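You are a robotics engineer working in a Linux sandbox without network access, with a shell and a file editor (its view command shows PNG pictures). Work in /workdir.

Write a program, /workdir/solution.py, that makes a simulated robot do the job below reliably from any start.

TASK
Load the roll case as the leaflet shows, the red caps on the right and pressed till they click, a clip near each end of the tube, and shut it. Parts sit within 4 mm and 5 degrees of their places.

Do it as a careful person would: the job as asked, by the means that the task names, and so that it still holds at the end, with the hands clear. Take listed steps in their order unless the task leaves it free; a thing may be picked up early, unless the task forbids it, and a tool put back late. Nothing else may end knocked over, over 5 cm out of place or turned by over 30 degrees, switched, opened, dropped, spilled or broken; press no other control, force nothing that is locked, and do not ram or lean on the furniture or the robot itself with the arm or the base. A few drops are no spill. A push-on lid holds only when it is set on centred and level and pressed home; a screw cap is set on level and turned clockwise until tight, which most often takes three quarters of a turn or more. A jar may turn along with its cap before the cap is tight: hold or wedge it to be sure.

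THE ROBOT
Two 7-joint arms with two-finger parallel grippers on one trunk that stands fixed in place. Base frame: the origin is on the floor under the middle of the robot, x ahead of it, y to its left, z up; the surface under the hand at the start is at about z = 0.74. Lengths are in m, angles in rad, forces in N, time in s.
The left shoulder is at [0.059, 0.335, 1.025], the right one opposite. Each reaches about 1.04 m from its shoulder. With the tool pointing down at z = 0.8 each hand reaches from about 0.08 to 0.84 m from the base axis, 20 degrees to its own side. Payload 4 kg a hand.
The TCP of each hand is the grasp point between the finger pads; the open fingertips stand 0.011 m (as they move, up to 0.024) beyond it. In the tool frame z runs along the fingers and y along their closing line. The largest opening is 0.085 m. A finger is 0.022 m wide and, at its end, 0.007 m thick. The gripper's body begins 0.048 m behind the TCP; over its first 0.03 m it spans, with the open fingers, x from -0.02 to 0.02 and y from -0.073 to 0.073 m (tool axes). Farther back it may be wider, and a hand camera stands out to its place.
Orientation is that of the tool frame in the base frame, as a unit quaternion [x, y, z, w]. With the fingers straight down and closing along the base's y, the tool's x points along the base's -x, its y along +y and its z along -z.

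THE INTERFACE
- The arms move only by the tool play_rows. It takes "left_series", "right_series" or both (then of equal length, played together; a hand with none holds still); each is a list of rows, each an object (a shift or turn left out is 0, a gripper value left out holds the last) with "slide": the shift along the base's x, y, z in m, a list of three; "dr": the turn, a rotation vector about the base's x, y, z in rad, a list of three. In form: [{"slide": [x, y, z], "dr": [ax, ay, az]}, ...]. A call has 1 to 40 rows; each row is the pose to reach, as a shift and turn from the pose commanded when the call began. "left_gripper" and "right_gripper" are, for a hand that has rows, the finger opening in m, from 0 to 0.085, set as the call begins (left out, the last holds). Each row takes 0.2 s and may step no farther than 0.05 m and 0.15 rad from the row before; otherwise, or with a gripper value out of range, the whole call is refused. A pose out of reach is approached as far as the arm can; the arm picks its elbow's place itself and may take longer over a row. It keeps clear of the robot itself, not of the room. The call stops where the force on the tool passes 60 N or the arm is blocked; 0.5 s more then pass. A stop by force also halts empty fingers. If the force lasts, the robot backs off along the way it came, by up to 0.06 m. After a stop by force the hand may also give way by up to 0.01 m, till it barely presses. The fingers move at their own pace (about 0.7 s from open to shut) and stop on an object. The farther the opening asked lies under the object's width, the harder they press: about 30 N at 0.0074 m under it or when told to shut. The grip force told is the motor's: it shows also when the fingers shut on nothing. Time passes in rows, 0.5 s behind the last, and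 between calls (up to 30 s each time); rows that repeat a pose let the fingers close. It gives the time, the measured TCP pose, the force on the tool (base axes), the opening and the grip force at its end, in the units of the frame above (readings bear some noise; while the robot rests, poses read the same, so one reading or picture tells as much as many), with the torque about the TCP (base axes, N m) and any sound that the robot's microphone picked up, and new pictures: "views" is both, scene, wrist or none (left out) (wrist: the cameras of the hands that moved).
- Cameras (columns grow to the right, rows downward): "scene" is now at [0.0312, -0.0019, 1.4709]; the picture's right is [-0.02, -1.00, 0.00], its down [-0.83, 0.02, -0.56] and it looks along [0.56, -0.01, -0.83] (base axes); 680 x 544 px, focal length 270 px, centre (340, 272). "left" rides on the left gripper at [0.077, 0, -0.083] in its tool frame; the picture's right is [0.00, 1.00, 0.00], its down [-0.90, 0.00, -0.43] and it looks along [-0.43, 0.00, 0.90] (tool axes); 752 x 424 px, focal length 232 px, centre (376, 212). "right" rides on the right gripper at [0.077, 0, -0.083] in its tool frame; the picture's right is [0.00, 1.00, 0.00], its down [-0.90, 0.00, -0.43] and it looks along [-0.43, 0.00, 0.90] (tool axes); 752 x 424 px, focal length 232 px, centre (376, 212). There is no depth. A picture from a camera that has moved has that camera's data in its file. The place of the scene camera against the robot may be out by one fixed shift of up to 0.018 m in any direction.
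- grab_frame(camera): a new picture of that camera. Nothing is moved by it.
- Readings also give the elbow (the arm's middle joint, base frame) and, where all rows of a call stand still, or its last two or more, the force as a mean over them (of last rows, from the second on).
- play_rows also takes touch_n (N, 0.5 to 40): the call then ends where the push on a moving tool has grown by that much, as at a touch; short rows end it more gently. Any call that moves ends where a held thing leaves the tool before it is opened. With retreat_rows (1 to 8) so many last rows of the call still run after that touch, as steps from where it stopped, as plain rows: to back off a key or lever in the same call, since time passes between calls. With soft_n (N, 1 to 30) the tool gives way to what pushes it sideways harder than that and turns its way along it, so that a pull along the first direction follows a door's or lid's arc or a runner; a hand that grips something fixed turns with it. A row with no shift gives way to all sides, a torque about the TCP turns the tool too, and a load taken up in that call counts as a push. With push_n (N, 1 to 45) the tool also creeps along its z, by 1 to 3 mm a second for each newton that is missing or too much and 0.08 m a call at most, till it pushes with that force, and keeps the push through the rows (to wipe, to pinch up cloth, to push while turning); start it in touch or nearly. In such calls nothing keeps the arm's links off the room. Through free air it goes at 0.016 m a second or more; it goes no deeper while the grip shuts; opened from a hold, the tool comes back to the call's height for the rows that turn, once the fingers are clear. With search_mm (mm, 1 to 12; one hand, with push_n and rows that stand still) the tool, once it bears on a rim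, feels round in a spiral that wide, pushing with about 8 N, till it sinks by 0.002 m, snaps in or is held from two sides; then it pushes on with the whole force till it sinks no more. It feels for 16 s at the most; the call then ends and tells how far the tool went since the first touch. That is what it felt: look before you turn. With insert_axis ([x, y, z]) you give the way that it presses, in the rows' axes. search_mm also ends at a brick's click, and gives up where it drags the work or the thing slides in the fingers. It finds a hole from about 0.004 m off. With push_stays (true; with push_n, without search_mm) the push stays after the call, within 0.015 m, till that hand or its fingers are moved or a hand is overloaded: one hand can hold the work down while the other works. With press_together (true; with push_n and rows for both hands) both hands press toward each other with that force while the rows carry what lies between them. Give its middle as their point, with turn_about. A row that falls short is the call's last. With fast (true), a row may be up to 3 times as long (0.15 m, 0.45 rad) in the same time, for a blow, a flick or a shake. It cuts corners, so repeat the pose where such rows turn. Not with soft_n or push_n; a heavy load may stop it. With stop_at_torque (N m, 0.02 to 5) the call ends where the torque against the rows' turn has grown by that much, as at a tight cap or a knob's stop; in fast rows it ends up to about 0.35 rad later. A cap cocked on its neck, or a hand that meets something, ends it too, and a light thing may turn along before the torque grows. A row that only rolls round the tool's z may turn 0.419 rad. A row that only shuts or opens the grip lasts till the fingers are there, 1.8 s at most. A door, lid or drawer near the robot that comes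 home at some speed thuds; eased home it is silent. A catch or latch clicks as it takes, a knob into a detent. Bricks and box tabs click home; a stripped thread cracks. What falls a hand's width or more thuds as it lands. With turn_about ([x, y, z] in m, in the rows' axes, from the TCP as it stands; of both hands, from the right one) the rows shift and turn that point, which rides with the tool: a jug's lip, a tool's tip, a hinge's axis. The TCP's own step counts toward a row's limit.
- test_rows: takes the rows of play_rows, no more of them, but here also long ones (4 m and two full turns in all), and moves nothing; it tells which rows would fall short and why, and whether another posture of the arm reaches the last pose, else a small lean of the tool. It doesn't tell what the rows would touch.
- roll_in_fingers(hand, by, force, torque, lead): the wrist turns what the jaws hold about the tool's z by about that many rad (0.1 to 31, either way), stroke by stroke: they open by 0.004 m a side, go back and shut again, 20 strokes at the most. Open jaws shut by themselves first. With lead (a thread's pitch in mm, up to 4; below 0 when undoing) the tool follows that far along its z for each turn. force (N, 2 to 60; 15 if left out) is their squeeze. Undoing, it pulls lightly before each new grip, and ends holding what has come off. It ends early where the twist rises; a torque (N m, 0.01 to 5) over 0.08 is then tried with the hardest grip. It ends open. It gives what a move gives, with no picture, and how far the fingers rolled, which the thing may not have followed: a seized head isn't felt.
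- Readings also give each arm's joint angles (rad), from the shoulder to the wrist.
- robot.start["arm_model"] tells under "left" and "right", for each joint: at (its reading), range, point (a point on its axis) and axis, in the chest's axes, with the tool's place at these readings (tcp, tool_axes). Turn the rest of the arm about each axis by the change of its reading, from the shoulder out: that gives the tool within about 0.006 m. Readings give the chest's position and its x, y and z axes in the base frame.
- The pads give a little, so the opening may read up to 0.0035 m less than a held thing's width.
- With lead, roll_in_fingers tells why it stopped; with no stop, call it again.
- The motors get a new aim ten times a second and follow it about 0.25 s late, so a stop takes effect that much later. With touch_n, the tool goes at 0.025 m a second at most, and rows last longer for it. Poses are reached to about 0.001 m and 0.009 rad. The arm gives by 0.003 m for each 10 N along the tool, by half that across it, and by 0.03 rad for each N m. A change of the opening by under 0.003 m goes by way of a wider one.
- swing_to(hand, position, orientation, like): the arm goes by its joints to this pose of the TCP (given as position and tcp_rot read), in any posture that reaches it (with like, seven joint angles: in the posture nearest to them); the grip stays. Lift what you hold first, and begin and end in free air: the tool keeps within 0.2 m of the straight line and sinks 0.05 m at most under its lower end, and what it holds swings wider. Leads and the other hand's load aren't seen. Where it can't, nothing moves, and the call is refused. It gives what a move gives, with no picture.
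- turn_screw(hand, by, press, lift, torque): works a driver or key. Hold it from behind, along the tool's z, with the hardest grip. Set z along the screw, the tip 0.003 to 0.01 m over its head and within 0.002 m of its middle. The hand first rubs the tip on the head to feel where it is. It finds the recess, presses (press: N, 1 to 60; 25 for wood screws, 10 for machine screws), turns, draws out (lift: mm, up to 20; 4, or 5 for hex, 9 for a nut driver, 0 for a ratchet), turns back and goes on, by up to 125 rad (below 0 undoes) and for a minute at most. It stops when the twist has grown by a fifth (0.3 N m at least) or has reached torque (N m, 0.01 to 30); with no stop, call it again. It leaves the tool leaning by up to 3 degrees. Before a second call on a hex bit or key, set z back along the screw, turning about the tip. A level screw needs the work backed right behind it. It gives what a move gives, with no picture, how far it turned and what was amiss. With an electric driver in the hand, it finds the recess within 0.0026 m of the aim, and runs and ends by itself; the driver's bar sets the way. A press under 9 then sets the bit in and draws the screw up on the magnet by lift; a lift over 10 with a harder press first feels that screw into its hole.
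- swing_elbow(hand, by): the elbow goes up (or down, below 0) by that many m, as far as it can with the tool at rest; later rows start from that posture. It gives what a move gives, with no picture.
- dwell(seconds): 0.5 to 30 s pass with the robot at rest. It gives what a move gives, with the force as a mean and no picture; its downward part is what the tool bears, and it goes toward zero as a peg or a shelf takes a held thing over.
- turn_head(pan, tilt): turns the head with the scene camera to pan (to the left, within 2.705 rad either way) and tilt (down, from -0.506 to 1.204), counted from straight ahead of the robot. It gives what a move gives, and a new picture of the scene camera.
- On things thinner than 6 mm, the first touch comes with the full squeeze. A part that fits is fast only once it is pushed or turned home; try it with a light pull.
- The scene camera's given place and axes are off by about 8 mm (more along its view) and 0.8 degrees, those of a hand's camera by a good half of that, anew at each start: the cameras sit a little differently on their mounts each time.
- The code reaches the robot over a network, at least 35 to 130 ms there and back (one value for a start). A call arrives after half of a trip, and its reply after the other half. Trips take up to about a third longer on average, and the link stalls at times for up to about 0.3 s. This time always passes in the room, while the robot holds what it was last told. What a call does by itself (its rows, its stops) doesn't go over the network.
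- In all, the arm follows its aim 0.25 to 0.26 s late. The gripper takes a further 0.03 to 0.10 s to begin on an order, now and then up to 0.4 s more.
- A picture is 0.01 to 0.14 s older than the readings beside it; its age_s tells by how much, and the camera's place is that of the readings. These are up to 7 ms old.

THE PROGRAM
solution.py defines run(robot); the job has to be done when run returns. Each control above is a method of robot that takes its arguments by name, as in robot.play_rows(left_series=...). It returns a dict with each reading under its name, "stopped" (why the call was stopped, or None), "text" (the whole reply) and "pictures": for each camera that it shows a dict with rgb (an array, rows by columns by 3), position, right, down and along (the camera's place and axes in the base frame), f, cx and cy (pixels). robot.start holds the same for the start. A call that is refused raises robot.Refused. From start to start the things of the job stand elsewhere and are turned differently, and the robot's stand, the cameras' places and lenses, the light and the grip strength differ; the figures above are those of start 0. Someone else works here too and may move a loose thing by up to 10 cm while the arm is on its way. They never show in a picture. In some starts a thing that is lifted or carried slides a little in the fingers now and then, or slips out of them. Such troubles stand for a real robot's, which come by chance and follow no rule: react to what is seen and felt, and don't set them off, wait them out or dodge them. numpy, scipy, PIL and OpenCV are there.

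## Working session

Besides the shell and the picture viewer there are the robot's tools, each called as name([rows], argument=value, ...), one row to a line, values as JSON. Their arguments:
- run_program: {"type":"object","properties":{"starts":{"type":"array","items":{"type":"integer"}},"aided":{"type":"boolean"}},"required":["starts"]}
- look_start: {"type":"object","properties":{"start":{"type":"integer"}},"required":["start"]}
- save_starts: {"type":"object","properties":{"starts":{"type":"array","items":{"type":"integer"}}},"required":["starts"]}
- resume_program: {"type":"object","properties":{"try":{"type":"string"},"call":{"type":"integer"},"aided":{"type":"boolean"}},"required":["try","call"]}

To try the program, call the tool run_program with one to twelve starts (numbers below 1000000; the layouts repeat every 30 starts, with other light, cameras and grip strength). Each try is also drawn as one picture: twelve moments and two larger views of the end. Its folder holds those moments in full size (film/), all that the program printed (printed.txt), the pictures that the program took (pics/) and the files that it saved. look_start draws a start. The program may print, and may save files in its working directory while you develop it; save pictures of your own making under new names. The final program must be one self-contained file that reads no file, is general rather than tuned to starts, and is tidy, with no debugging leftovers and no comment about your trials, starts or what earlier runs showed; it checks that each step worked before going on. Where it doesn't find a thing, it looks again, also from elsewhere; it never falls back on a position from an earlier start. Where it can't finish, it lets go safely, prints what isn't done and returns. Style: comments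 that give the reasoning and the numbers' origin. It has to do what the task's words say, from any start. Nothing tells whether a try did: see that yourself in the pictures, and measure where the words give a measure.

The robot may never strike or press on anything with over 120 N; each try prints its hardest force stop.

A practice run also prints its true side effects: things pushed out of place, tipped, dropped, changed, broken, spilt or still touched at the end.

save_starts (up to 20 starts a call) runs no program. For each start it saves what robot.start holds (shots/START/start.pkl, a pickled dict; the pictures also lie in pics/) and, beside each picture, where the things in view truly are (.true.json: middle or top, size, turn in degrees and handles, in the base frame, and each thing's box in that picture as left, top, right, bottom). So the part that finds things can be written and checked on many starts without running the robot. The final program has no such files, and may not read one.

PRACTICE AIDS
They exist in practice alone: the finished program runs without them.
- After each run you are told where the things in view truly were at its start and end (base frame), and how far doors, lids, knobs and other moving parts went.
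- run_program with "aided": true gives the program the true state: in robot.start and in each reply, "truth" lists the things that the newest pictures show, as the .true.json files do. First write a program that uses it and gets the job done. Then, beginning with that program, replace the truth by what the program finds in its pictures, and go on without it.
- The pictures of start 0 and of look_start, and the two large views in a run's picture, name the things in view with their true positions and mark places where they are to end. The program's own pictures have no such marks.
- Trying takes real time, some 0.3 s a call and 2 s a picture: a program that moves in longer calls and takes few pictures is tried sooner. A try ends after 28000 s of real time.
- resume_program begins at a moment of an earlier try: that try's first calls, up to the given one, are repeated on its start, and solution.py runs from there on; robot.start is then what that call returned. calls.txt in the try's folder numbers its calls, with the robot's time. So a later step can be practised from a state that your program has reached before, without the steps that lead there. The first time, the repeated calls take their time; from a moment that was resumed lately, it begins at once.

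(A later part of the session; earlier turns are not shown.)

```bash
cd /workdir && cat src/d1_picture.py src/d2_case.py src/d3_rods.py
```

```text
# ---------------------------------------------------------------- pictures

def grid(origin, down, right, rows, columns):
    """Points origin + r * down + c * right for all given r and c."""
    return origin + np.asarray(rows)[:, None, None] * down + np.asarray(columns)[None, :, None] * right


def steps(half, step=1.0):
    """Evenly spaced values from -half to half, with 0 among them."""
    return np.arange(-round(half / step), round(half / step) + 1) * step


def peak(values, places):
    """The place of the greatest value, between the samples if need be."""
    k = int(np.argmax(values))
    if 0 < k < len(values) - 1:
        a, b, c = values[k - 1:k + 2]
        return places[k] + (places[1] - places[0]) * (a - c) / min(2 * (a - 2 * b + c), -1e-9)
    return places[k]


class Picture:
    """A pinhole camera's picture. `mount` corrects the camera's given place (3 shifts, 3 turns)."""

    def __init__(self, shot, mount):
        rgb = np.asarray(shot["rgb"], np.float32) / 255
        # An overexposed picture is toned down toward a mean of 0.55, which brings its colours back.
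        self.rgb = 255 * rgb ** max(1, math.log(0.55) / math.log(np.clip(rgb.mean(), 0.1, 0.9)))
        self.given = Pose(1000 * np.array(shot["position"]),
                          np.column_stack([shot["right"], shot["down"], shot["along"]]))
        self.f, self.centre = shot["f"], vec(shot["cx"], shot["cy"]) - 0.5
        self.correct(mount)

    def correct(self, mount):
        self.eye = Pose(self.given.world(mount[:3]), self.given.R @ spin(mount[3:]))

    def pixels(self, points):
        q = self.eye.local(points)
        return self.centre + self.f * q[..., :2] / np.maximum(q[..., 2:], 1)

    def spot(self, pixel, z):
        """Where the ray of a pixel meets the height z."""
        ray = self.eye.R @ np.append((pixel - self.centre) / self.f, 1)
        return self.eye.p + ray * (z - self.eye.p[2]) / min(ray[2], -0.01)

    def colours(self, points):
        """The colours seen at a grid of points."""
        return cv2.remap(self.rgb, self.pixels(points).astype(np.float32), None, cv2.INTER_LINEAR,
                         borderMode=cv2.BORDER_REPLICATE)

    def shows(self, points):
        """Which points are in the picture. In a hand's, the gripper fills the rows below 240."""
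        u, v = np.moveaxis(self.pixels(points), -1, 0)
        height, width = self.rgb.shape[:2]
        return (u > 1) & (u < width - 2) & (v > 1) & (v < (height - 2 if height > 500 else 240))


def meeting(pictures, points):
    """Where the cameras' rays through one point each come nearest to each other."""
    rays = [unit(point - picture.eye.p) for picture, point in zip(pictures, points)]
    off_ray = [np.eye(3) - np.outer(ray, ray) for ray in rays]
    level = np.outer(Z, Z) * 1e-3           # a single ray leaves the height as it is
    return np.linalg.solve(sum(off_ray) + level, sum(m @ p for m, p in zip(off_ray, points)) + level @ points[0])


# ---------------------------------------------------------------- finding the case
# PAPER, FOIL and FILM are printed in white on the dark floor of the case. They give its
# place, and seen from several sides they also give the hand cameras' errors on their mounts.

PRINT_Z = 6.3
WORDS = ((79, 48), (21, 37), (-37, 38))     # x and half length of each word, 20 mm tall
LETTERS = vec((80.8, 40.7), (78.1, 21.6), (80.9, 2.5), (78.9, -16.9), (79.8, -37.7),
              (22.8, 29.5), (21.1, 4.8), (21.1, -12.7), (18.4, -24.4),
              (-35.2, 30.5), (-37.0, 13.7), (-39.7, 1.9), (-36.9, -25.4))


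def floor_of(case, xs, ys):
    return grid(case.at(0, 0, PRINT_Z), case.R[:, 0], case.R[:, 1], xs, ys)


def find_print(picture, guess, reach, turn):
    """The case's pose that fits the three words best, within reach (mm) and turn of a guess."""
    xs, ys = steps(94, 2), steps(76, 2)
    bars = sum(np.outer(abs(xs - x) <= 10, abs(ys) <= half) for x, half in WORDS)[xs > -70]
    bars = cv2.GaussianBlur(bars.astype(np.float32), None, 1)
    best = 0.0, None
    for angle in steps(turn, 2):
        case = Pose(guess.p, guess.R @ spin(Z * angle))
        us, vs = steps(94 + reach, 2)[np.sum(xs <= -70):], steps(76 + reach, 2)
        grey = cv2.morphologyEx(picture.colours(floor_of(case, us, vs)).min(2), cv2.MORPH_CLOSE, np.ones((5, 5)))
        fit = cv2.matchTemplate(grey, bars, cv2.TM_CCOEFF_NORMED)
        i, j = np.unravel_index(fit.argmax(), fit.shape)
        if fit[i, j] > best[0]:
            shift = case.R @ vec(peak(fit[:, j], steps(reach, 2)), peak(fit[i], steps(reach, 2)), 0)
            best = fit[i, j], case.moved(shift)
    if best[0] < 0.55:
        raise Trouble("the case's print is not in sight")
    return best[1]


def find_letters(picture, case):
    """The letters that stand alone near their places: their points in the case, and pixels."""
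    xs, ys = steps(100, 0.5), steps(64, 0.5)
    floor = floor_of(case, xs, ys)
    grey = picture.colours(floor).mean(2)
    strokes = cv2.morphologyEx(grey, cv2.MORPH_TOPHAT, np.ones((25, 25), np.uint8))
    brightest = np.maximum(cv2.dilate(cv2.blur(strokes, (3, 3)), np.ones((31, 31), np.uint8)), 40)
    _, _, stats, middles = cv2.connectedComponentsWithStats((strokes > brightest / 2).astype(np.uint8))
    found = []
    for (_, _, width, height, _), (column, row) in zip(stats[1:], middles[1:]):
        spot = vec(xs[0] + row / 2, ys[0] + column / 2)
        k = np.argmin(np.hypot(*(LETTERS - spot).T))
        if norm(LETTERS[k] - spot) < 6 and 34 < height < 48 and width < 56:
            found.append((np.append(LETTERS[k], PRINT_Z), picture.pixels(case.at(*spot, PRINT_Z))))
    return found


def read_print(picture, guess):
    """The case's pose and the letters in a picture of a camera whose error is not yet known.
    Along its view that may be 20 mm, which makes the print a tenth too large or too small."""
    best = guess, []
    for depth in (0, -10, 10, -20, 20, -30, 30):
        picture.correct(vec(0, 0, depth, 0, 0, 0))
        try:
            case = find_print(picture, guess, 110, 10)
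        except Trouble:
            continue
        best = max(best, (case, find_letters(picture, case)), key=lambda found: len(found[1]))
    return best


def adjust(case, views):
    """The case's pose and the cameras' errors that explain the letters of all views best.
    `views` has a list of (picture, letters) for each camera. Also gives the misfit in pixels."""
    def unpack(v):
        return Pose(case.p + vec(v[0], v[1], 0), case.R @ spin(Z * v[2])), v[3:].reshape(-1, 6)

    def misfit(v):
        pose, mounts = unpack(v)
        errors = [v[3:] / np.tile((20, 20, 20, 2, 2, 2), len(views))]
        for mount, pictures in zip(mounts, views):
            for picture, letters in pictures:
                picture.correct(mount)
                points, pixels = map(np.array, zip(*letters))
                errors.append((picture.pixels(pose.world(points)) - pixels).ravel())
        return np.concatenate(errors)

    fit = optimize.least_squares(misfit, np.zeros(3 + 6 * len(views)), loss="soft_l1", f_scale=0.4)
    return *unpack(fit.x), float(np.median(abs(misfit(fit.x))))


def case_edges():
    """Points on the edges that show from above and in front, loaded or not, and their directions."""
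    top = HINGE + spin(Y * LID_OPEN) @ (-X * (LID - 2))
    lines = [((-108, -WALL, 0), (-108, WALL, 0)), ((-108, -157, 35), (-108, 157, 35)),
             (top - Y * WALL, top + Y * WALL)]
    for side in (1, -1):
        y = side * WALL
        lines += [(HINGE + Y * (y + side), top + Y * (y + side)), ((-108, y, 0), (-108, y, RIM))]
        lines += [((a, y, RIM), (b, y, RIM)) for a, b in ((-108, -50), (-24, 8), (34, 66), (92, 108))]
    return np.array([(a + unit(b - a) * run, unit(b - a)) for a, b in np.array(lines, float)
                     for run in np.arange(4, norm(b - a), 16 if a[1] != b[1] else 8)]).transpose(1, 0, 2)


def fit_case(picture, guess, reach, turn, marks=None):
    """The case's pose, within reach (mm) and turn of a guess, that puts its edges on the picture's.
    Also gives how well it does, and the contrasts across the edges there. With such marks from an
    earlier picture, it is these that are matched: one edge then cannot be taken for another."""
    points, directions = case_edges()
    shown = picture.shows(guess.world(points))[:, None]
    # The lid is as bright as the table; it stands out by its purple tint.
    look = cv2.GaussianBlur(picture.rgb @ np.float32([[0.33, 3], [0.33, -3], [0.33, 0]]), (0, 0), 0.6)
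    slopes = np.dstack(np.gradient(look, axis=(0, 1)))
    best = guess, -1.0, None
    for step in (4, 1, 0.25):               # each round searches more finely about the best of the one before
        shifts = grid(0, X, Y, steps(reach, step), steps(reach, step)).reshape(-1, 1, 3)
        for case in [Pose(best[0].p, best[0].R @ spin(Z * angle)) for angle in steps(turn, step / 2.5)]:
            spots = case.world(points)
            along = picture.pixels(spots + directions @ case.R.T) - picture.pixels(spots)
            along = along * shown / np.hypot(*along.T)[:, None]
            found = cv2.remap(slopes, picture.pixels(spots + shifts).astype(np.float32), None, cv2.INTER_LINEAR)
            edge = found[..., :2] * along[:, :1] - found[..., 2:] * along[:, 1:]
            edge /= np.linalg.norm(edge, axis=2, keepdims=True) + 5
            if marks is None:
                fit = np.linalg.norm(edge, axis=2).mean(1)
            else:
                fit = (edge * marks).sum((1, 2)) / np.sum(marks ** 2)
            if fit.max() > best[1]:
                best = case.moved(shifts[fit.argmax(), 0]), fit.max(), edge[fit.argmax()]
        reach, turn = min(reach, step * 1.5), min(turn, step * 0.6)
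    return best


def rim_shift(picture, case, x):
    """How far to the left of their places a picture shows the side walls, whose tops are lighter
    than their inner faces. That is what remains of the camera's error near this x."""
    ts, found = steps(5, 0.25), []
    for side in (1, -1):
        points = grid(case.at(x, side * (WALL - 5), RIM), case.R[:, 0], case.R[:, 1], steps(3), ts)
        found.append(peak(side * ndimage.gaussian_filter1d(picture.colours(points).mean((0, 2)), 3, order=1), ts))
    return np.mean(found) if np.ptp(found) < 4 else 0.0


# ---------------------------------------------------------------- finding rods

def spot_rods(picture, kind, centre, reach, turn=90, toward=X):
    """Level rods of about this kind's size that are lighter than the ground on both sides,
    with their middles within reach of the centre and at its height. The clearest comes first."""
    inner, outer = round(kind.width / 6 - 1), round(kind.width / 3.2 + 2)
    ss, ts = steps(reach + 150, 5), steps(reach + 40, 2)
    peaks = []
    for angle in steps(turn, 2):
        axis = spin(Z * angle) @ toward
        points = grid(centre, axis, np.cross(Z, axis), ss, ts)
        red = cv2.blur(picture.colours(points)[..., 0], (3, 1))     # both trays are darkest in red
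        on = np.minimum(np.roll(red, inner, 1), np.roll(red, -inner, 1))
        beside = np.maximum(np.roll(red, outer, 1), np.roll(red, -outer, 1))
        ridge = np.maximum(1 - beside / (on + 1), -0.2) * picture.shows(points)
        score = cv2.blur(ridge, (1, round(kind.length / 10) * 2 - 1)) * (np.hypot(*np.ix_(ss, ts)) < reach)
        for i, j in np.argwhere((score > 0.15) & (score == cv2.dilate(score, np.ones((41, 9))))):
            peaks.append(Part(kind, points[i, j], axis, score[i, j]))
    rods = []
    for rod in sorted(peaks, key=lambda rod: -rod.score):
        if all(norm(np.cross(rod.p - other.p, other.axis)) > kind.width + 12 or norm(rod.p - other.p) > 250
               for other in rods):
            rods.append(rod)
    return rods


def facing(picture, rod):
    """Unit vectors square to a rod: toward the camera, and across the line of sight."""
    side = unit(np.cross(rod.axis, rod.p - picture.eye.p))
    return np.cross(rod.axis, side), side


def fit_sides(picture, rod, plane, span, reach):
    """The rod, shifted and turned within a plane (given by its normal) till both of its
    outlines lie on edges. Only the stretch `span` along it is looked at."""
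    front, side = facing(picture, rod)
    radius = rod.kind.width / 2
    half = round(2 * radius / math.sqrt(1 - (radius / ((picture.eye.p - rod.p) @ front)) ** 2))
    ss, ts = np.arange(*span, 2.0), steps(half / 2 + reach + 3, 0.5)
    points = grid(rod.p, rod.axis, side, ss, ts)
    slope = cv2.GaussianBlur(np.gradient(picture.colours(points), axis=1), (0, 0), 1, sigmaY=1.5)
    # The root lets a faint edge all along count for more than a bright gleam here and there.
    edge = np.sqrt(np.minimum(np.linalg.norm(slope, axis=2), 30)) * picture.shows(points)
    pair = np.sqrt(edge[:, :-2 * half] * edge[:, 2 * half:])
    seen = pair[:, pair.shape[1] // 2] > 0
    if seen.sum() < 15:
        return Part(rod.kind, rod.p, rod.axis)
    ss, pair, shifts = ss[seen], pair[seen], steps(reach, 0.5)
    share = np.linspace(0, 1, len(ss))
    columns = 2 * (shifts[:, None, None] * (1 - share) + shifts[None, :, None] * share + reach + 3)
    fit = ndimage.map_coordinates(pair, np.broadcast_arrays(np.arange(len(ss)), columns), order=1).mean(2)
    i, j = np.unravel_index(fit.argmax(), fit.shape)
    ends = []
    for s, t in ((ss[0], peak(fit[:, j], shifts)), (ss[-1], peak(fit[i], shifts))):
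        ray = rod.p + rod.axis * s + side * t - picture.eye.p
        ends.append(picture.eye.p + ray * ((rod.p - picture.eye.p) @ plane) / (ray @ plane))
    axis = unit(ends[1] - ends[0])
    return Part(rod.kind, ends[0] - axis * ss[0], axis, fit[i, j])


def fit_level(top, slanted, rod):
    """A loose rod's line. The height of its tray's rests is more exact than two views give it,
    unless it lies beside them, or is the tube and rides up to 8 mm higher on its clips."""
    rod = fit_sides(top, rod, Z, (-135, 135), 6)
    rise = meeting((top, slanted), (rod.p, fit_sides(slanted, rod, Z, (-90, 90), 10).p))[2] - rod.p[2]
    if rise < -8 or 3 < rise < 12 and rod.kind.width < 20:
        rod.p = top.spot(top.pixels(rod.p), max(rod.p[2] + rise - 1, TABLE + rod.kind.width / 2))
    return rod


def skin(picture, rod, ss, arc):
    """Points on the rod's surface within `arc` degrees of the line that faces the camera."""
    front, side = facing(picture, rod)
    angles = np.radians(steps(arc, 10))
    ring = rod.kind.width / 2 * (np.outer(np.cos(angles), front) + np.outer(np.sin(angles), side))
    return rod.p + np.outer(ss, rod.axis)[:, None] + ring


def fit_ends(picture, rod, marks, reach, plain=False):
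    """The rod, shifted along itself till edges cross it at the marks (mm from its middle).
    Where the ground is plain, an edge with the rod's stripes beyond it is only a reflection."""
    shifts, fits = steps(reach, 0.5), []
    for mark in marks:
        points = skin(picture, rod, mark + shifts, 40)
        step = np.gradient(picture.colours(points).mean(1), axis=0) * picture.shows(points).all(1)[:, None]
        edge = np.linalg.norm(ndimage.gaussian_filter1d(step, 2, axis=0), axis=1)
        stripes = np.linalg.norm(picture.colours(points + rod.axis * 5).std(1), axis=1)
        fits.append(np.sqrt(edge / (1 + plain * ndimage.uniform_filter1d(stripes, 7) / 10)))
    joint = np.prod([ndimage.maximum_filter1d(fit, 7) + fit / 10 for fit in fits], axis=0)
    near = abs(shifts - shifts[joint.argmax()]) <= 3
    shift = np.mean([peak(fit[near], shifts[near]) for fit in fits])
    return Part(rod.kind, rod.p + rod.axis * shift, rod.axis, min(fit[near].max() for fit in fits))


def fit_held(picture, rod, tool):
    """A held rod, from the sight of its end. It may have sagged about the line between the pads,
    or slid a little, but it stays in their plane."""
    half, grip = rod.kind.length / 2, (tool.p - rod.p) @ rod.axis
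    pivot, fits = rod.p + rod.axis * grip, []
    for angle in steps(15):
        for slid in (-4, 0, 4):
            axis = spin(tool.R[:, 1] * angle) @ rod.axis
            guess = Part(rod.kind, pivot + tool.R[:, 2] * slid - axis * grip, axis)
            sides = fit_sides(picture, guess, tool.R[:, 1], (max(half - 170, 30), half - 12), 3)
            fit = fit_ends(picture, sides, (half,), 15, plain=True)
            fit.score = (sides.score - max(norm(np.cross(fit.p - pivot, fit.axis)) - 3, 0) / 10) * fit.score ** 0.25
            fits.append(fit)
    return max(fits, key=lambda fit: fit.score)


def tell_apart(picture, rod, wanted):
    """The rod with its ends fitted. A thin one is the tube, which is fetched last, or a spindle,
    whose bright shaft is 32 mm longer. In the tray a spindle's dark head is toward the robot."""
    if rod.kind.width > 20:
        return fit_ends(picture, rod, (-150, 150), 25)
    tube = fit_ends(picture, Part(TUBE, rod.p, rod.axis), (-155, 155), 35)
    shaft = fit_ends(picture, rod, (-171, 171), 35)
    if wanted is TUBE or tube.score > shaft.score:
        return tube
    axis = shaft.toward(X).axis
    return Part(SPINDLE, shaft.p - axis * HEAD / 2, axis, shaft.score)


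def sort_rolls(rods, pictures):
    """Give the rolls their kinds. The parchment is tan. The foil mirrors the dark tray, and is
    darker than the film; the film is loaded last, so a lone white roll is the film."""
    def colour(rod):
        return np.mean([picture.colours(skin(picture, rod, steps(110, 4), 70)).mean((0, 1)) for picture in pictures], 0)

    rolls = sorted((rod for rod in rods if rod.kind.width > 20), key=lambda rod: -colour(rod)[0])
    whites = [FILM, FOIL]
    for rod in rolls:
        red, _, blue = colour(rod)
        rod.kind = PAPER if blue < 0.65 * red else whites.pop(0) if whites else None
    return rods
```

```bash
cd /workdir && cat src/d4_fittings.py src/d5_sight.py
```

```text
# ---------------------------------------------------------------- finding caps and clips

def tint(kind, rgb):
    """How red (for a cap) or blue (for a clip) a colour is, whatever its brightness.
    Counting blue with red keeps out the tan of the parchment and of the fittings' tray."""
    red, green, blue = np.moveaxis(rgb, -1, 0)
    return (red + blue - 2 * green if kind is CAP else 3 * (blue - red)) / (red + green + blue + 90)


def spot_fittings(picture, kind, centre, reach):
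    """Small patches of this kind's colour on the level of the centre, the clearest first."""
    points = grid(centre, X, Y, steps(reach, 2), steps(reach, 2))
    colour, seen = tint(kind, picture.colours(points)), picture.shows(points)
    if kind is CLIP:                        # fill its bore, through which the ground may show
        colour = cv2.morphologyEx(cv2.GaussianBlur(colour, (0, 0), 0.7), cv2.MORPH_CLOSE, np.ones((9, 9)))
    colour = cv2.GaussianBlur(colour, (0, 0), 2.5 if kind is CLIP else 2)
    ground = np.maximum(cv2.morphologyEx(colour, cv2.MORPH_OPEN, np.ones((25, 25))), np.median(colour[seen]))
    score = (colour - ground) * seen
    parts = []
    for i, j in np.argwhere((score > 0.06) & (score == cv2.dilate(score, np.ones((11, 11))))):
        near = np.s_[max(i - 8, 0):i + 9, max(j - 8, 0):j + 9]
        parts.append(Part(kind, points[near][score[near] > score[i, j] / 2].mean(0), -Z, score[i, j]))
    return sorted(parts, key=lambda part: -part.score)


def outline(picture, part):
    """48 pixels spread evenly round a part's silhouette, and the outward directions there."""
    front, side = facing(picture, part)
    angles = np.radians(np.arange(0, 360, 10))
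    ring = part.kind.width / 2 * (np.outer(np.cos(angles), front) + np.outer(np.sin(angles), side))
    hull = cv2.convexHull(picture.pixels([part.end(1) + ring, part.end(-1) + ring]).reshape(-1, 2).astype(np.float32))
    hull = np.vstack([hull[:, 0], hull[0]])
    run = np.append(0, np.cumsum(np.hypot(*np.diff(hull, axis=0).T)))
    pixels = np.column_stack([np.interp(np.arange(48) / 48 * run[-1], run, c) for c in hull.T])
    along = np.roll(pixels, -1, 0) - np.roll(pixels, 1, 0)
    return pixels, along[:, ::-1] * (1, -1) / np.hypot(*along.T)[:, None]


def match_outline(picture, part, reach):
    """Slide a part's silhouette over the picture, by up to reach (mm), to where it has edges all
    round and the part's colour within. Gives the part there, at the same height."""
    pixels, outward = outline(picture, part)
    shifts = steps(reach * picture.f / picture.eye.local(part.p)[2], 0.5)
    slides = grid(0, vec(1, 0), vec(0, 1), shifts, shifts).reshape(-1, 1, 2)
    inner, outer = (cv2.remap(picture.rgb, (pixels + slides + outward * d).astype(np.float32), None, cv2.INTER_LINEAR)
                    for d in (-1.2, 1.2))
    edge = np.sqrt(np.minimum(np.linalg.norm(inner - outer, axis=2), 90)) / 10
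    colour = np.clip(tint(part.kind, inner) - tint(part.kind, outer), -0.2, 0.2)
    fit = (edge + 2 * colour).mean(1).reshape(len(shifts), -1)
    i, j = np.unravel_index(fit.argmax(), fit.shape)
    pixel = picture.pixels(part.p) + (peak(fit[:, j], shifts), peak(fit[i], shifts))
    return Part(part.kind, picture.spot(pixel, part.p[2]), part.axis, fit[i, j])


def fit_fitting(pictures, part, reach):
    """The part moved to where it fits all pictures, but not into the table."""
    lowest = TABLE + (abs(part.axis[2]) * part.kind.length + norm(part.axis[:2]) * part.kind.width) / 2
    for limit in (reach, 3):
        seen = [match_outline(picture, part, limit) for picture in pictures]
        x, y, z = meeting(pictures, [q.p for q in seen])
        part = Part(part.kind, vec(x, y, max(z, lowest)), part.axis, min(q.score for q in seen))
    return part


def find_fitting(pictures, rough):
    """The cap or clip nearest to a rough place, standing or lying. It has no score if there is none."""
    kind = rough.kind
    near = [part for part in spot_fittings(pictures[0], kind, rough.p, 70) if part.score > 0.09]
    if not near:
        return Part(kind, rough.p, -Z)
    x, y, _ = min(near, key=lambda part: norm(part.p - rough.p)).p
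    guesses = [Part(kind, vec(x, y, TABLE + 2 + kind.length / 2), -Z)]
    guesses += [Part(kind, vec(x, y, TABLE + 2 + kind.width / 2), spin(Z * yaw) @ X) for yaw in range(0, 180, 6)]
    part = max((fit_fitting(pictures, guess, 5) for guess in guesses), key=lambda part: part.score)
    if part.axis[2]:
        return part
    # What lies may lean on the tray's rim, by some 15 degrees.
    axes = [unit(spin(Z * yaw) @ part.axis + Z * slope) for yaw in (0, -4, 4) for slope in (0, -0.27, 0.27)]
    return max((fit_fitting(pictures, Part(kind, part.p, axis), 5) for axis in axes), key=lambda part: part.score)


def bears_clip(picture, tube):
    """Whether a blue stretch, more than half a clip long, is on the end the tube's axis points to.
    Glare may leave only one flank of it blue."""
    ss = steps(170)
    points = skin(picture, Part(CLIP, tube.p, tube.axis), ss, 70)
    blue = np.percentile(tint(CLIP, cv2.blur(picture.colours(points), (1, 5))), 85, axis=1)
    return np.sum((blue > np.median(blue) + 0.17) & picture.shows(points).all(1) & (ss > 30)) > CLIP.length * 0.6


def clip_places(picture, tube):
    """How far from the laid tube's middle its clips are. From above their blue may be washed out,
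    but their flanks stand out from the dark case. The near end of a flank runs on into the
    clip's end face, so it is the far end that is measured."""
    ss, eye = steps(150, 0.5), (picture.eye.p - tube.p) @ tube.axis
    flanks = picture.colours(skin(picture, Part(CLIP, tube.p, tube.axis), ss, 50)[:, [0, -1]])[..., 2].mean(1)
    dark, light = np.percentile(flanks, (50, 92))
    labels, count = ndimage.label(flanks > max((dark + light) / 2, dark + 30))
    stretches = [ss[labels == k + 1] - eye for k in range(count)]
    ends = [max(stretch, key=abs) for stretch in stretches if np.ptp(stretch) > CLIP.length * 0.6]
    return [eye + end - math.copysign(CLIP.length / 2 - 0.4, end) for end in ends]      # 0.4: its rounded rim


def finger_room(fittings, pose, opening):
    """The least gap between the open fingers, 22 by 12 mm each at a fitting's height, and these fittings."""
    gaps = [np.hypot(*np.maximum(abs(pose.local(part.p + Z * 8)[:2]) - (11, opening / 2 + 12), 0)) - part.kind.width / 2
            for part in fittings]
    return min(gaps, default=99)


def clutter(picture, part, pose):
    """How much is in the way of the open fingers: the edges in their footprints, seen from above."""
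    ahead = unit(np.cross(pose.R[:, 1], -Z))
    foot = vec(*pose.at(0, 0, FINGER)[:2], TABLE + 9)
    near = part.kind.width / 2 + 3
    worst = 0.0
    for side in (1, -1):
        patch = picture.colours(grid(foot, ahead, pose.R[:, 1] * side, steps(15), np.arange(near, near + 14)))
        patch = np.log(cv2.GaussianBlur(patch, (0, 0), 0.8) + 20)
        worst = max(worst, np.percentile(np.linalg.norm(np.gradient(patch, axis=(0, 1)), axis=(0, 3)), 95))
    return worst


# ---------------------------------------------------------------- where to look from

EYE = Pose(vec(77, 0, -83), spin(Y * -25.5) @ np.column_stack([Y, -X, Z]))     # in the tool's axes
GAZE = spin(Y * -8) @ Z                 # the middle of what the gripper leaves in sight
WORKPLACE = vec(480, 0, TABLE)          # with 620 mm round it, all that the hands can reach
HEAD_TURNS = ((0, 0.95), (0.35, 0.85), (-0.35, 1.05))


class Sight:
    """Finds things: roughly with the head's camera, then closely with a hand's."""

    def __init__(self, robot, left, right):
        self.robot, self.left, self.right = robot, left, right
        self.case, self.empty, self.lid_touched = None, True, False
        self.head_error = np.zeros(3)
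        self.watched = self.marks = None    # the case's pose as the head sees it, and its edges' contrasts

    def look(self, hand):
        return Picture(self.robot.grab_frame(camera=hand.side)["pictures"][hand.side], hand.mount)

    def overviews(self):
        """Pictures of the table, each with the head turned elsewhere."""
        for pan, tilt in HEAD_TURNS:
            picture = Picture(self.robot.turn_head(pan=pan, tilt=tilt)["pictures"]["scene"], np.zeros(6))
            picture.correct(np.append(self.head_error @ picture.given.R, np.zeros(3)))
            yield picture

    def view(self, hand, target, yaws, distance, aside=0.0):
        """A picture of the target from above, the camera `aside` along the fingers' closing line.
        The hand takes the first yaw that suits, and leans if the arm is too short or too long.
        The open fingertips stay above all that lies on the table."""
        level = unit((target - hand.shoulder) * vec(1, 1, 0))
        poses = []
        for lean in (0, 15, -15, 30):
            for yaw in yaws:
                R = spin(np.cross(level, Z) * lean) @ spin(Z * yaw) @ DOWN
                poses.append(placing(EYE.p + GAZE * distance - Y * aside, target, R))
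        hand.go(hand.rise(), grip=85)
        hand.travel(*hand.choose([pose.moved(Z * max(0, TABLE + 190 - pose.p[2])), pose] for pose in poses
                                 if hand.stretch(pose) < 220 and self.clear_of_case(pose, 85)
                                 and min(pose.at(0, side * 50, 11)[2] for side in (1, -1)) > TABLE + 45))
        return self.look(hand)

    def clear_of_case(self, pose, opening):
        """Whether the fingers, their links and the camera keep off the case and its open lid."""
        corners = [(11, opening / 2 + 7, FINGER - 12 * (opening / 85) ** 2), (11, opening / 2 + 14, -15),
                   (20, opening / 2 + 35, -35), (20, 73, -48), (45, 45, -120)]
        points = [(x * i, y * j, z) for x, y, z in corners for i in (1, -1) for j in (1, -1)]
        x, y, z = self.case.local(pose.world(points + [(100, 25, -70), (100, -25, -70)])).T
        box = (abs(x) < 110) & (abs(y) < WALL + 22) & (z < np.where((x < -100) & (abs(y) < WALL - 8), 40, RIM + 4))
        lid = (x > HINGE[0] - 15 + 0.4 * (z - RIM)) & (abs(y) < WALL + 15) & (z < RIM + LID)
        return not (box | lid).any()

    def on_table(self, part):
        """Whether a part is neither in the case nor one of the pictures on the leaflet behind it."""
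        x, y, _ = self.case.local(part.p)
        return x < 130 and (x < -112 or abs(y) > WALL + 30) and part.p[0] > 150 and abs(part.p[1]) < 540

    def survey(self):
        """Find the case, and by it the errors of all three cameras."""
        for picture in self.overviews():
            try:
                rough = self.case = find_print(picture, Pose(WORKPLACE, np.eye(3)), 260, 40)
                break
            except Trouble:
                continue
        else:
            raise Trouble("the case is not in sight")
        self.watched, _, self.marks = fit_case(next(self.overviews()), rough, 2, 1)
        views = [self.views_of_print(hand) for hand in (self.right, self.left)]
        self.check_case()
        self.case, (self.right.mount, self.left.mount), misfit = adjust(self.case, views)
        if misfit > 0.6:
            raise Trouble("the views of the case do not agree")
        self.head_error += self.case.p - rough.p
        self.watched = self.watched.moved(self.case.p - rough.p)

    def case_moved(self, least):
        """Where the head sees the case, if that is clearly more than `least` mm from before.
        The head's errors are the same in both sights, so the difference is good to 1 mm."""
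        if self.lid_touched or not self.watched:    # half of the watched edges are the open lid's
            return None
        picture, before = next(self.overviews()), self.watched
        _, stayed, _ = fit_case(picture, before, 0, 0, self.marks)
        if stayed < 0.95:
            now, score, _ = fit_case(picture, before, 112, 16, self.marks)
            if score > stayed + 0.03 and max(norm(now.at(0, y, 0) - before.at(0, y, 0)) for y in (-WALL, WALL)) > least:
                return now
        return None

    def check_case(self):
        """An arm may hide much of the case, so only a large move counts."""
        if self.case_moved(8):
            raise Trouble("the case has been moved")

    def follow_case(self):
        """With both arms aside: find the case again if it has been moved."""
        before, now = self.watched, self.case_moved(2)
        if now and self.empty:
            self.survey()
        elif now:
            self.case, self.watched = Pose(self.case.p + now.p - before.p, now.R @ before.R.T @ self.case.R), now

    def views_of_print(self, hand):
        """Turned and leaning views, the highest first: they tell a camera's error from the case's."""
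        views = []
        for x, y, z, yaw, lean in ((-20, 0, 150, 0, 10), (-40, 30, 100, 30, 10), (-10, -50, 150, 90, 0),
                                   (-50, 20, 120, 150, 0), (-20, 0, 95, 90, 22), (0, 10, 105, 0, 25)):
            pose = Pose(self.case.at(x, y * hand.sign, z),
                        self.case.R @ spin(Y * -lean) @ spin(Z * yaw * hand.sign) @ DOWN)
            pose = hand.drawn_in(pose, 215)
            if not (self.clear_of_case(pose, 85) and hand.can(pose)):
                continue
            hand.travel(pose, grip=85)
            picture = self.look(hand)
            self.case, letters = read_print(picture, self.case)
            if len(letters) >= 5:
                views.append((picture, letters))
        hand.park()
        if len(views) < 3:
            raise Trouble(f"the {hand.side} camera cannot read the case's print")
        return views

    def rod(self, kind):
        """A loose roll, spindle or tube; of several, the leftmost."""
        thick = kind.width > 20
        like, level = (FOIL, Z * 22) if thick else (SPINDLE, Z * 24)    # axes' heights in the trays
        for turn, picture in zip((30, 90, 90), self.overviews()):
            rough = [rod for rod in spot_rods(picture, like, WORKPLACE + level, 620, turn)
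                     if rod.score > 10 / turn and self.on_table(rod)]
            while rough:
                first = rough[0]
                group = [rod for rod in rough[:4] if norm(rod.p - first.p) < 170 and abs(rod.axis @ first.axis) > 0.98]
                rough = [rod for rod in rough if rod not in group]
                hand = self.left if first.p[1] > 0 else self.right
                try:
                    return hand, self.rod_among(hand, kind, group)
                except Trouble:
                    hand.park()
        raise Trouble(f"no {kind.name} is in sight")

    def rod_among(self, hand, kind, group):
        """Look at some rods from two places, the picture's long side along them."""
        like, axis = group[0].kind, group[0].toward(X).axis
        middle = (max(group, key=lambda rod: rod.p[1]).p + min(group, key=lambda rod: rod.p[1]).p) / 2
        yaws = [heading(axis) + 90 * hand.sign, heading(axis) - 90 * hand.sign]
        top = self.view(hand, middle, yaws, 270)
        slanted = self.view(hand, middle, [heading(axis), heading(axis) + 180], 300, 110 * hand.sign)
        rods = [tell_apart(top, fit_level(top, slanted, rod), kind)
                for rod in spot_rods(top, like, middle, 130, 6, axis)[:len(group) + 1] if rod.score > 0.3]
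        least = 0.3 if kind.width > 20 else 1.5     # in glare, a white roll's ends hardly show against the table
        rods = [rod for rod in sort_rolls(rods, (top, slanted)) if rod.kind is kind and rod.score > least]
        if not rods:
            raise Trouble(f"none of these is the {kind.name}")
        return max(rods, key=lambda rod: rod.p[1])

    def held_rod(self, holder, observer, held):
        """How a rod sits in the holder's fingers. The other hand looks at its end from the front,
        where the plain lid is behind it."""
        kind, tool = held.kind, holder.pose
        part = held.out_of(tool).toward(-Y * holder.sign)
        ways = []
        for lean in (50, 42, 34):
            for distance, yaw in ((215, 0), (215, 20), (190, 0)):
                R = self.case.R @ spin(Z * yaw * -observer.sign) @ spin(Y * -lean) @ DOWN
                pose = placing(EYE.p + spin(Y * -17) @ Z * distance, part.end() - part.axis * 25, R)
                ways.append([pose.back(60), pose])
        observer.travel(*observer.choose(ways))
        picture = self.look(observer)
        part = fit_held(picture, part, tool)
        if part.score < 3.3:
            raise Trouble(f"the {kind.name} is not seen in the {holder.side} hand")
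        return part.within(tool).toward(X), picture

    def laid(self, kind, x, z):
        """A roll or the tube as it lies in the case, and the picture of it."""
        part = Part(kind, self.case.at(x, 0, z), self.case.R[:, 1])
        picture = self.view(self.right, part.p, [heading(self.case.R[:, 0])], 215)
        picture.eye = picture.eye.moved(-part.axis * rim_shift(picture, self.case, x + 20))
        part = fit_sides(picture, part, Z, (-135, 135), 10)
        ended = fit_ends(picture, part, (1.5 - kind.length / 2, kind.length / 2 - 1.5), 10)    # its rims are rounded
        if part.score < 2.5:
            raise Trouble(f"the {kind.name} is not seen in its place")
        return ended, picture

    def fitting(self, hand, kind):
        """A loose cap or clip, the one most to this hand's side, and a picture from over it.
        What the head sees near a hand that holds something is on that thing, not on the table."""
        busy = [other.pose.p for other in (self.left, self.right) if other.trail]
        for least, picture in zip((0.17, 0.14, 0.1), self.overviews()):
            rough = [part for part in spot_fittings(picture, kind, WORKPLACE + Z * 15, 560)
                     if part.score > least and self.on_table(part)
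                     and all(norm(picture.spot(picture.pixels(part.p), p[2]) - p) > 190 for p in busy)]
            for part in sorted(rough[:3], key=lambda part: -part.p[1] * hand.sign):
                try:
                    return self.fitting_near(hand, part)
                except Trouble:
                    continue
            hand.park()
        raise Trouble(f"no {kind.name} is in sight")

    def fitting_near(self, hand, rough):
        """It takes two views, from places well apart. Glare may hide the part from some sides, so
        closer ones are taken till two show it clearly. A cap high over the table is on a spindle."""
        pictures = []
        for turn, distance, aside in ((0, 175, 100), (0, 175, 0), (0, 135, -60), (90, 135, 60), (-45, 135, 60)):
            yaws = [(yaw + turn) * hand.sign for yaw in (60, 100, 20, 150, 200)]
            pictures.append(self.view(hand, rough.p, yaws, distance, aside * hand.sign))
            for other in pictures[:-1]:
                if norm(other.eye.p - pictures[-1].eye.p) > 50:
                    part = find_fitting((pictures[-1], other), rough)
                    if part.score > 0.88 and part.p[2] < TABLE + 30:
                        return part, pictures[1]
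        raise Trouble(f"this is no {rough.kind.name}")

    def confirm(self, hand, part):
        """Someone may have moved the part since it was found."""
        picture = self.look(hand)
        if part.kind.length < 100:
            there = match_outline(picture, part, 4).score > 0.63
        else:
            grip = (hand.pose.p - part.p) @ part.axis
            there = fit_sides(picture, part, Z, (grip - 20, grip + 90), 4).score > 2.5
        if not there:
            raise Trouble(f"the {part.kind.name} has been moved")
```

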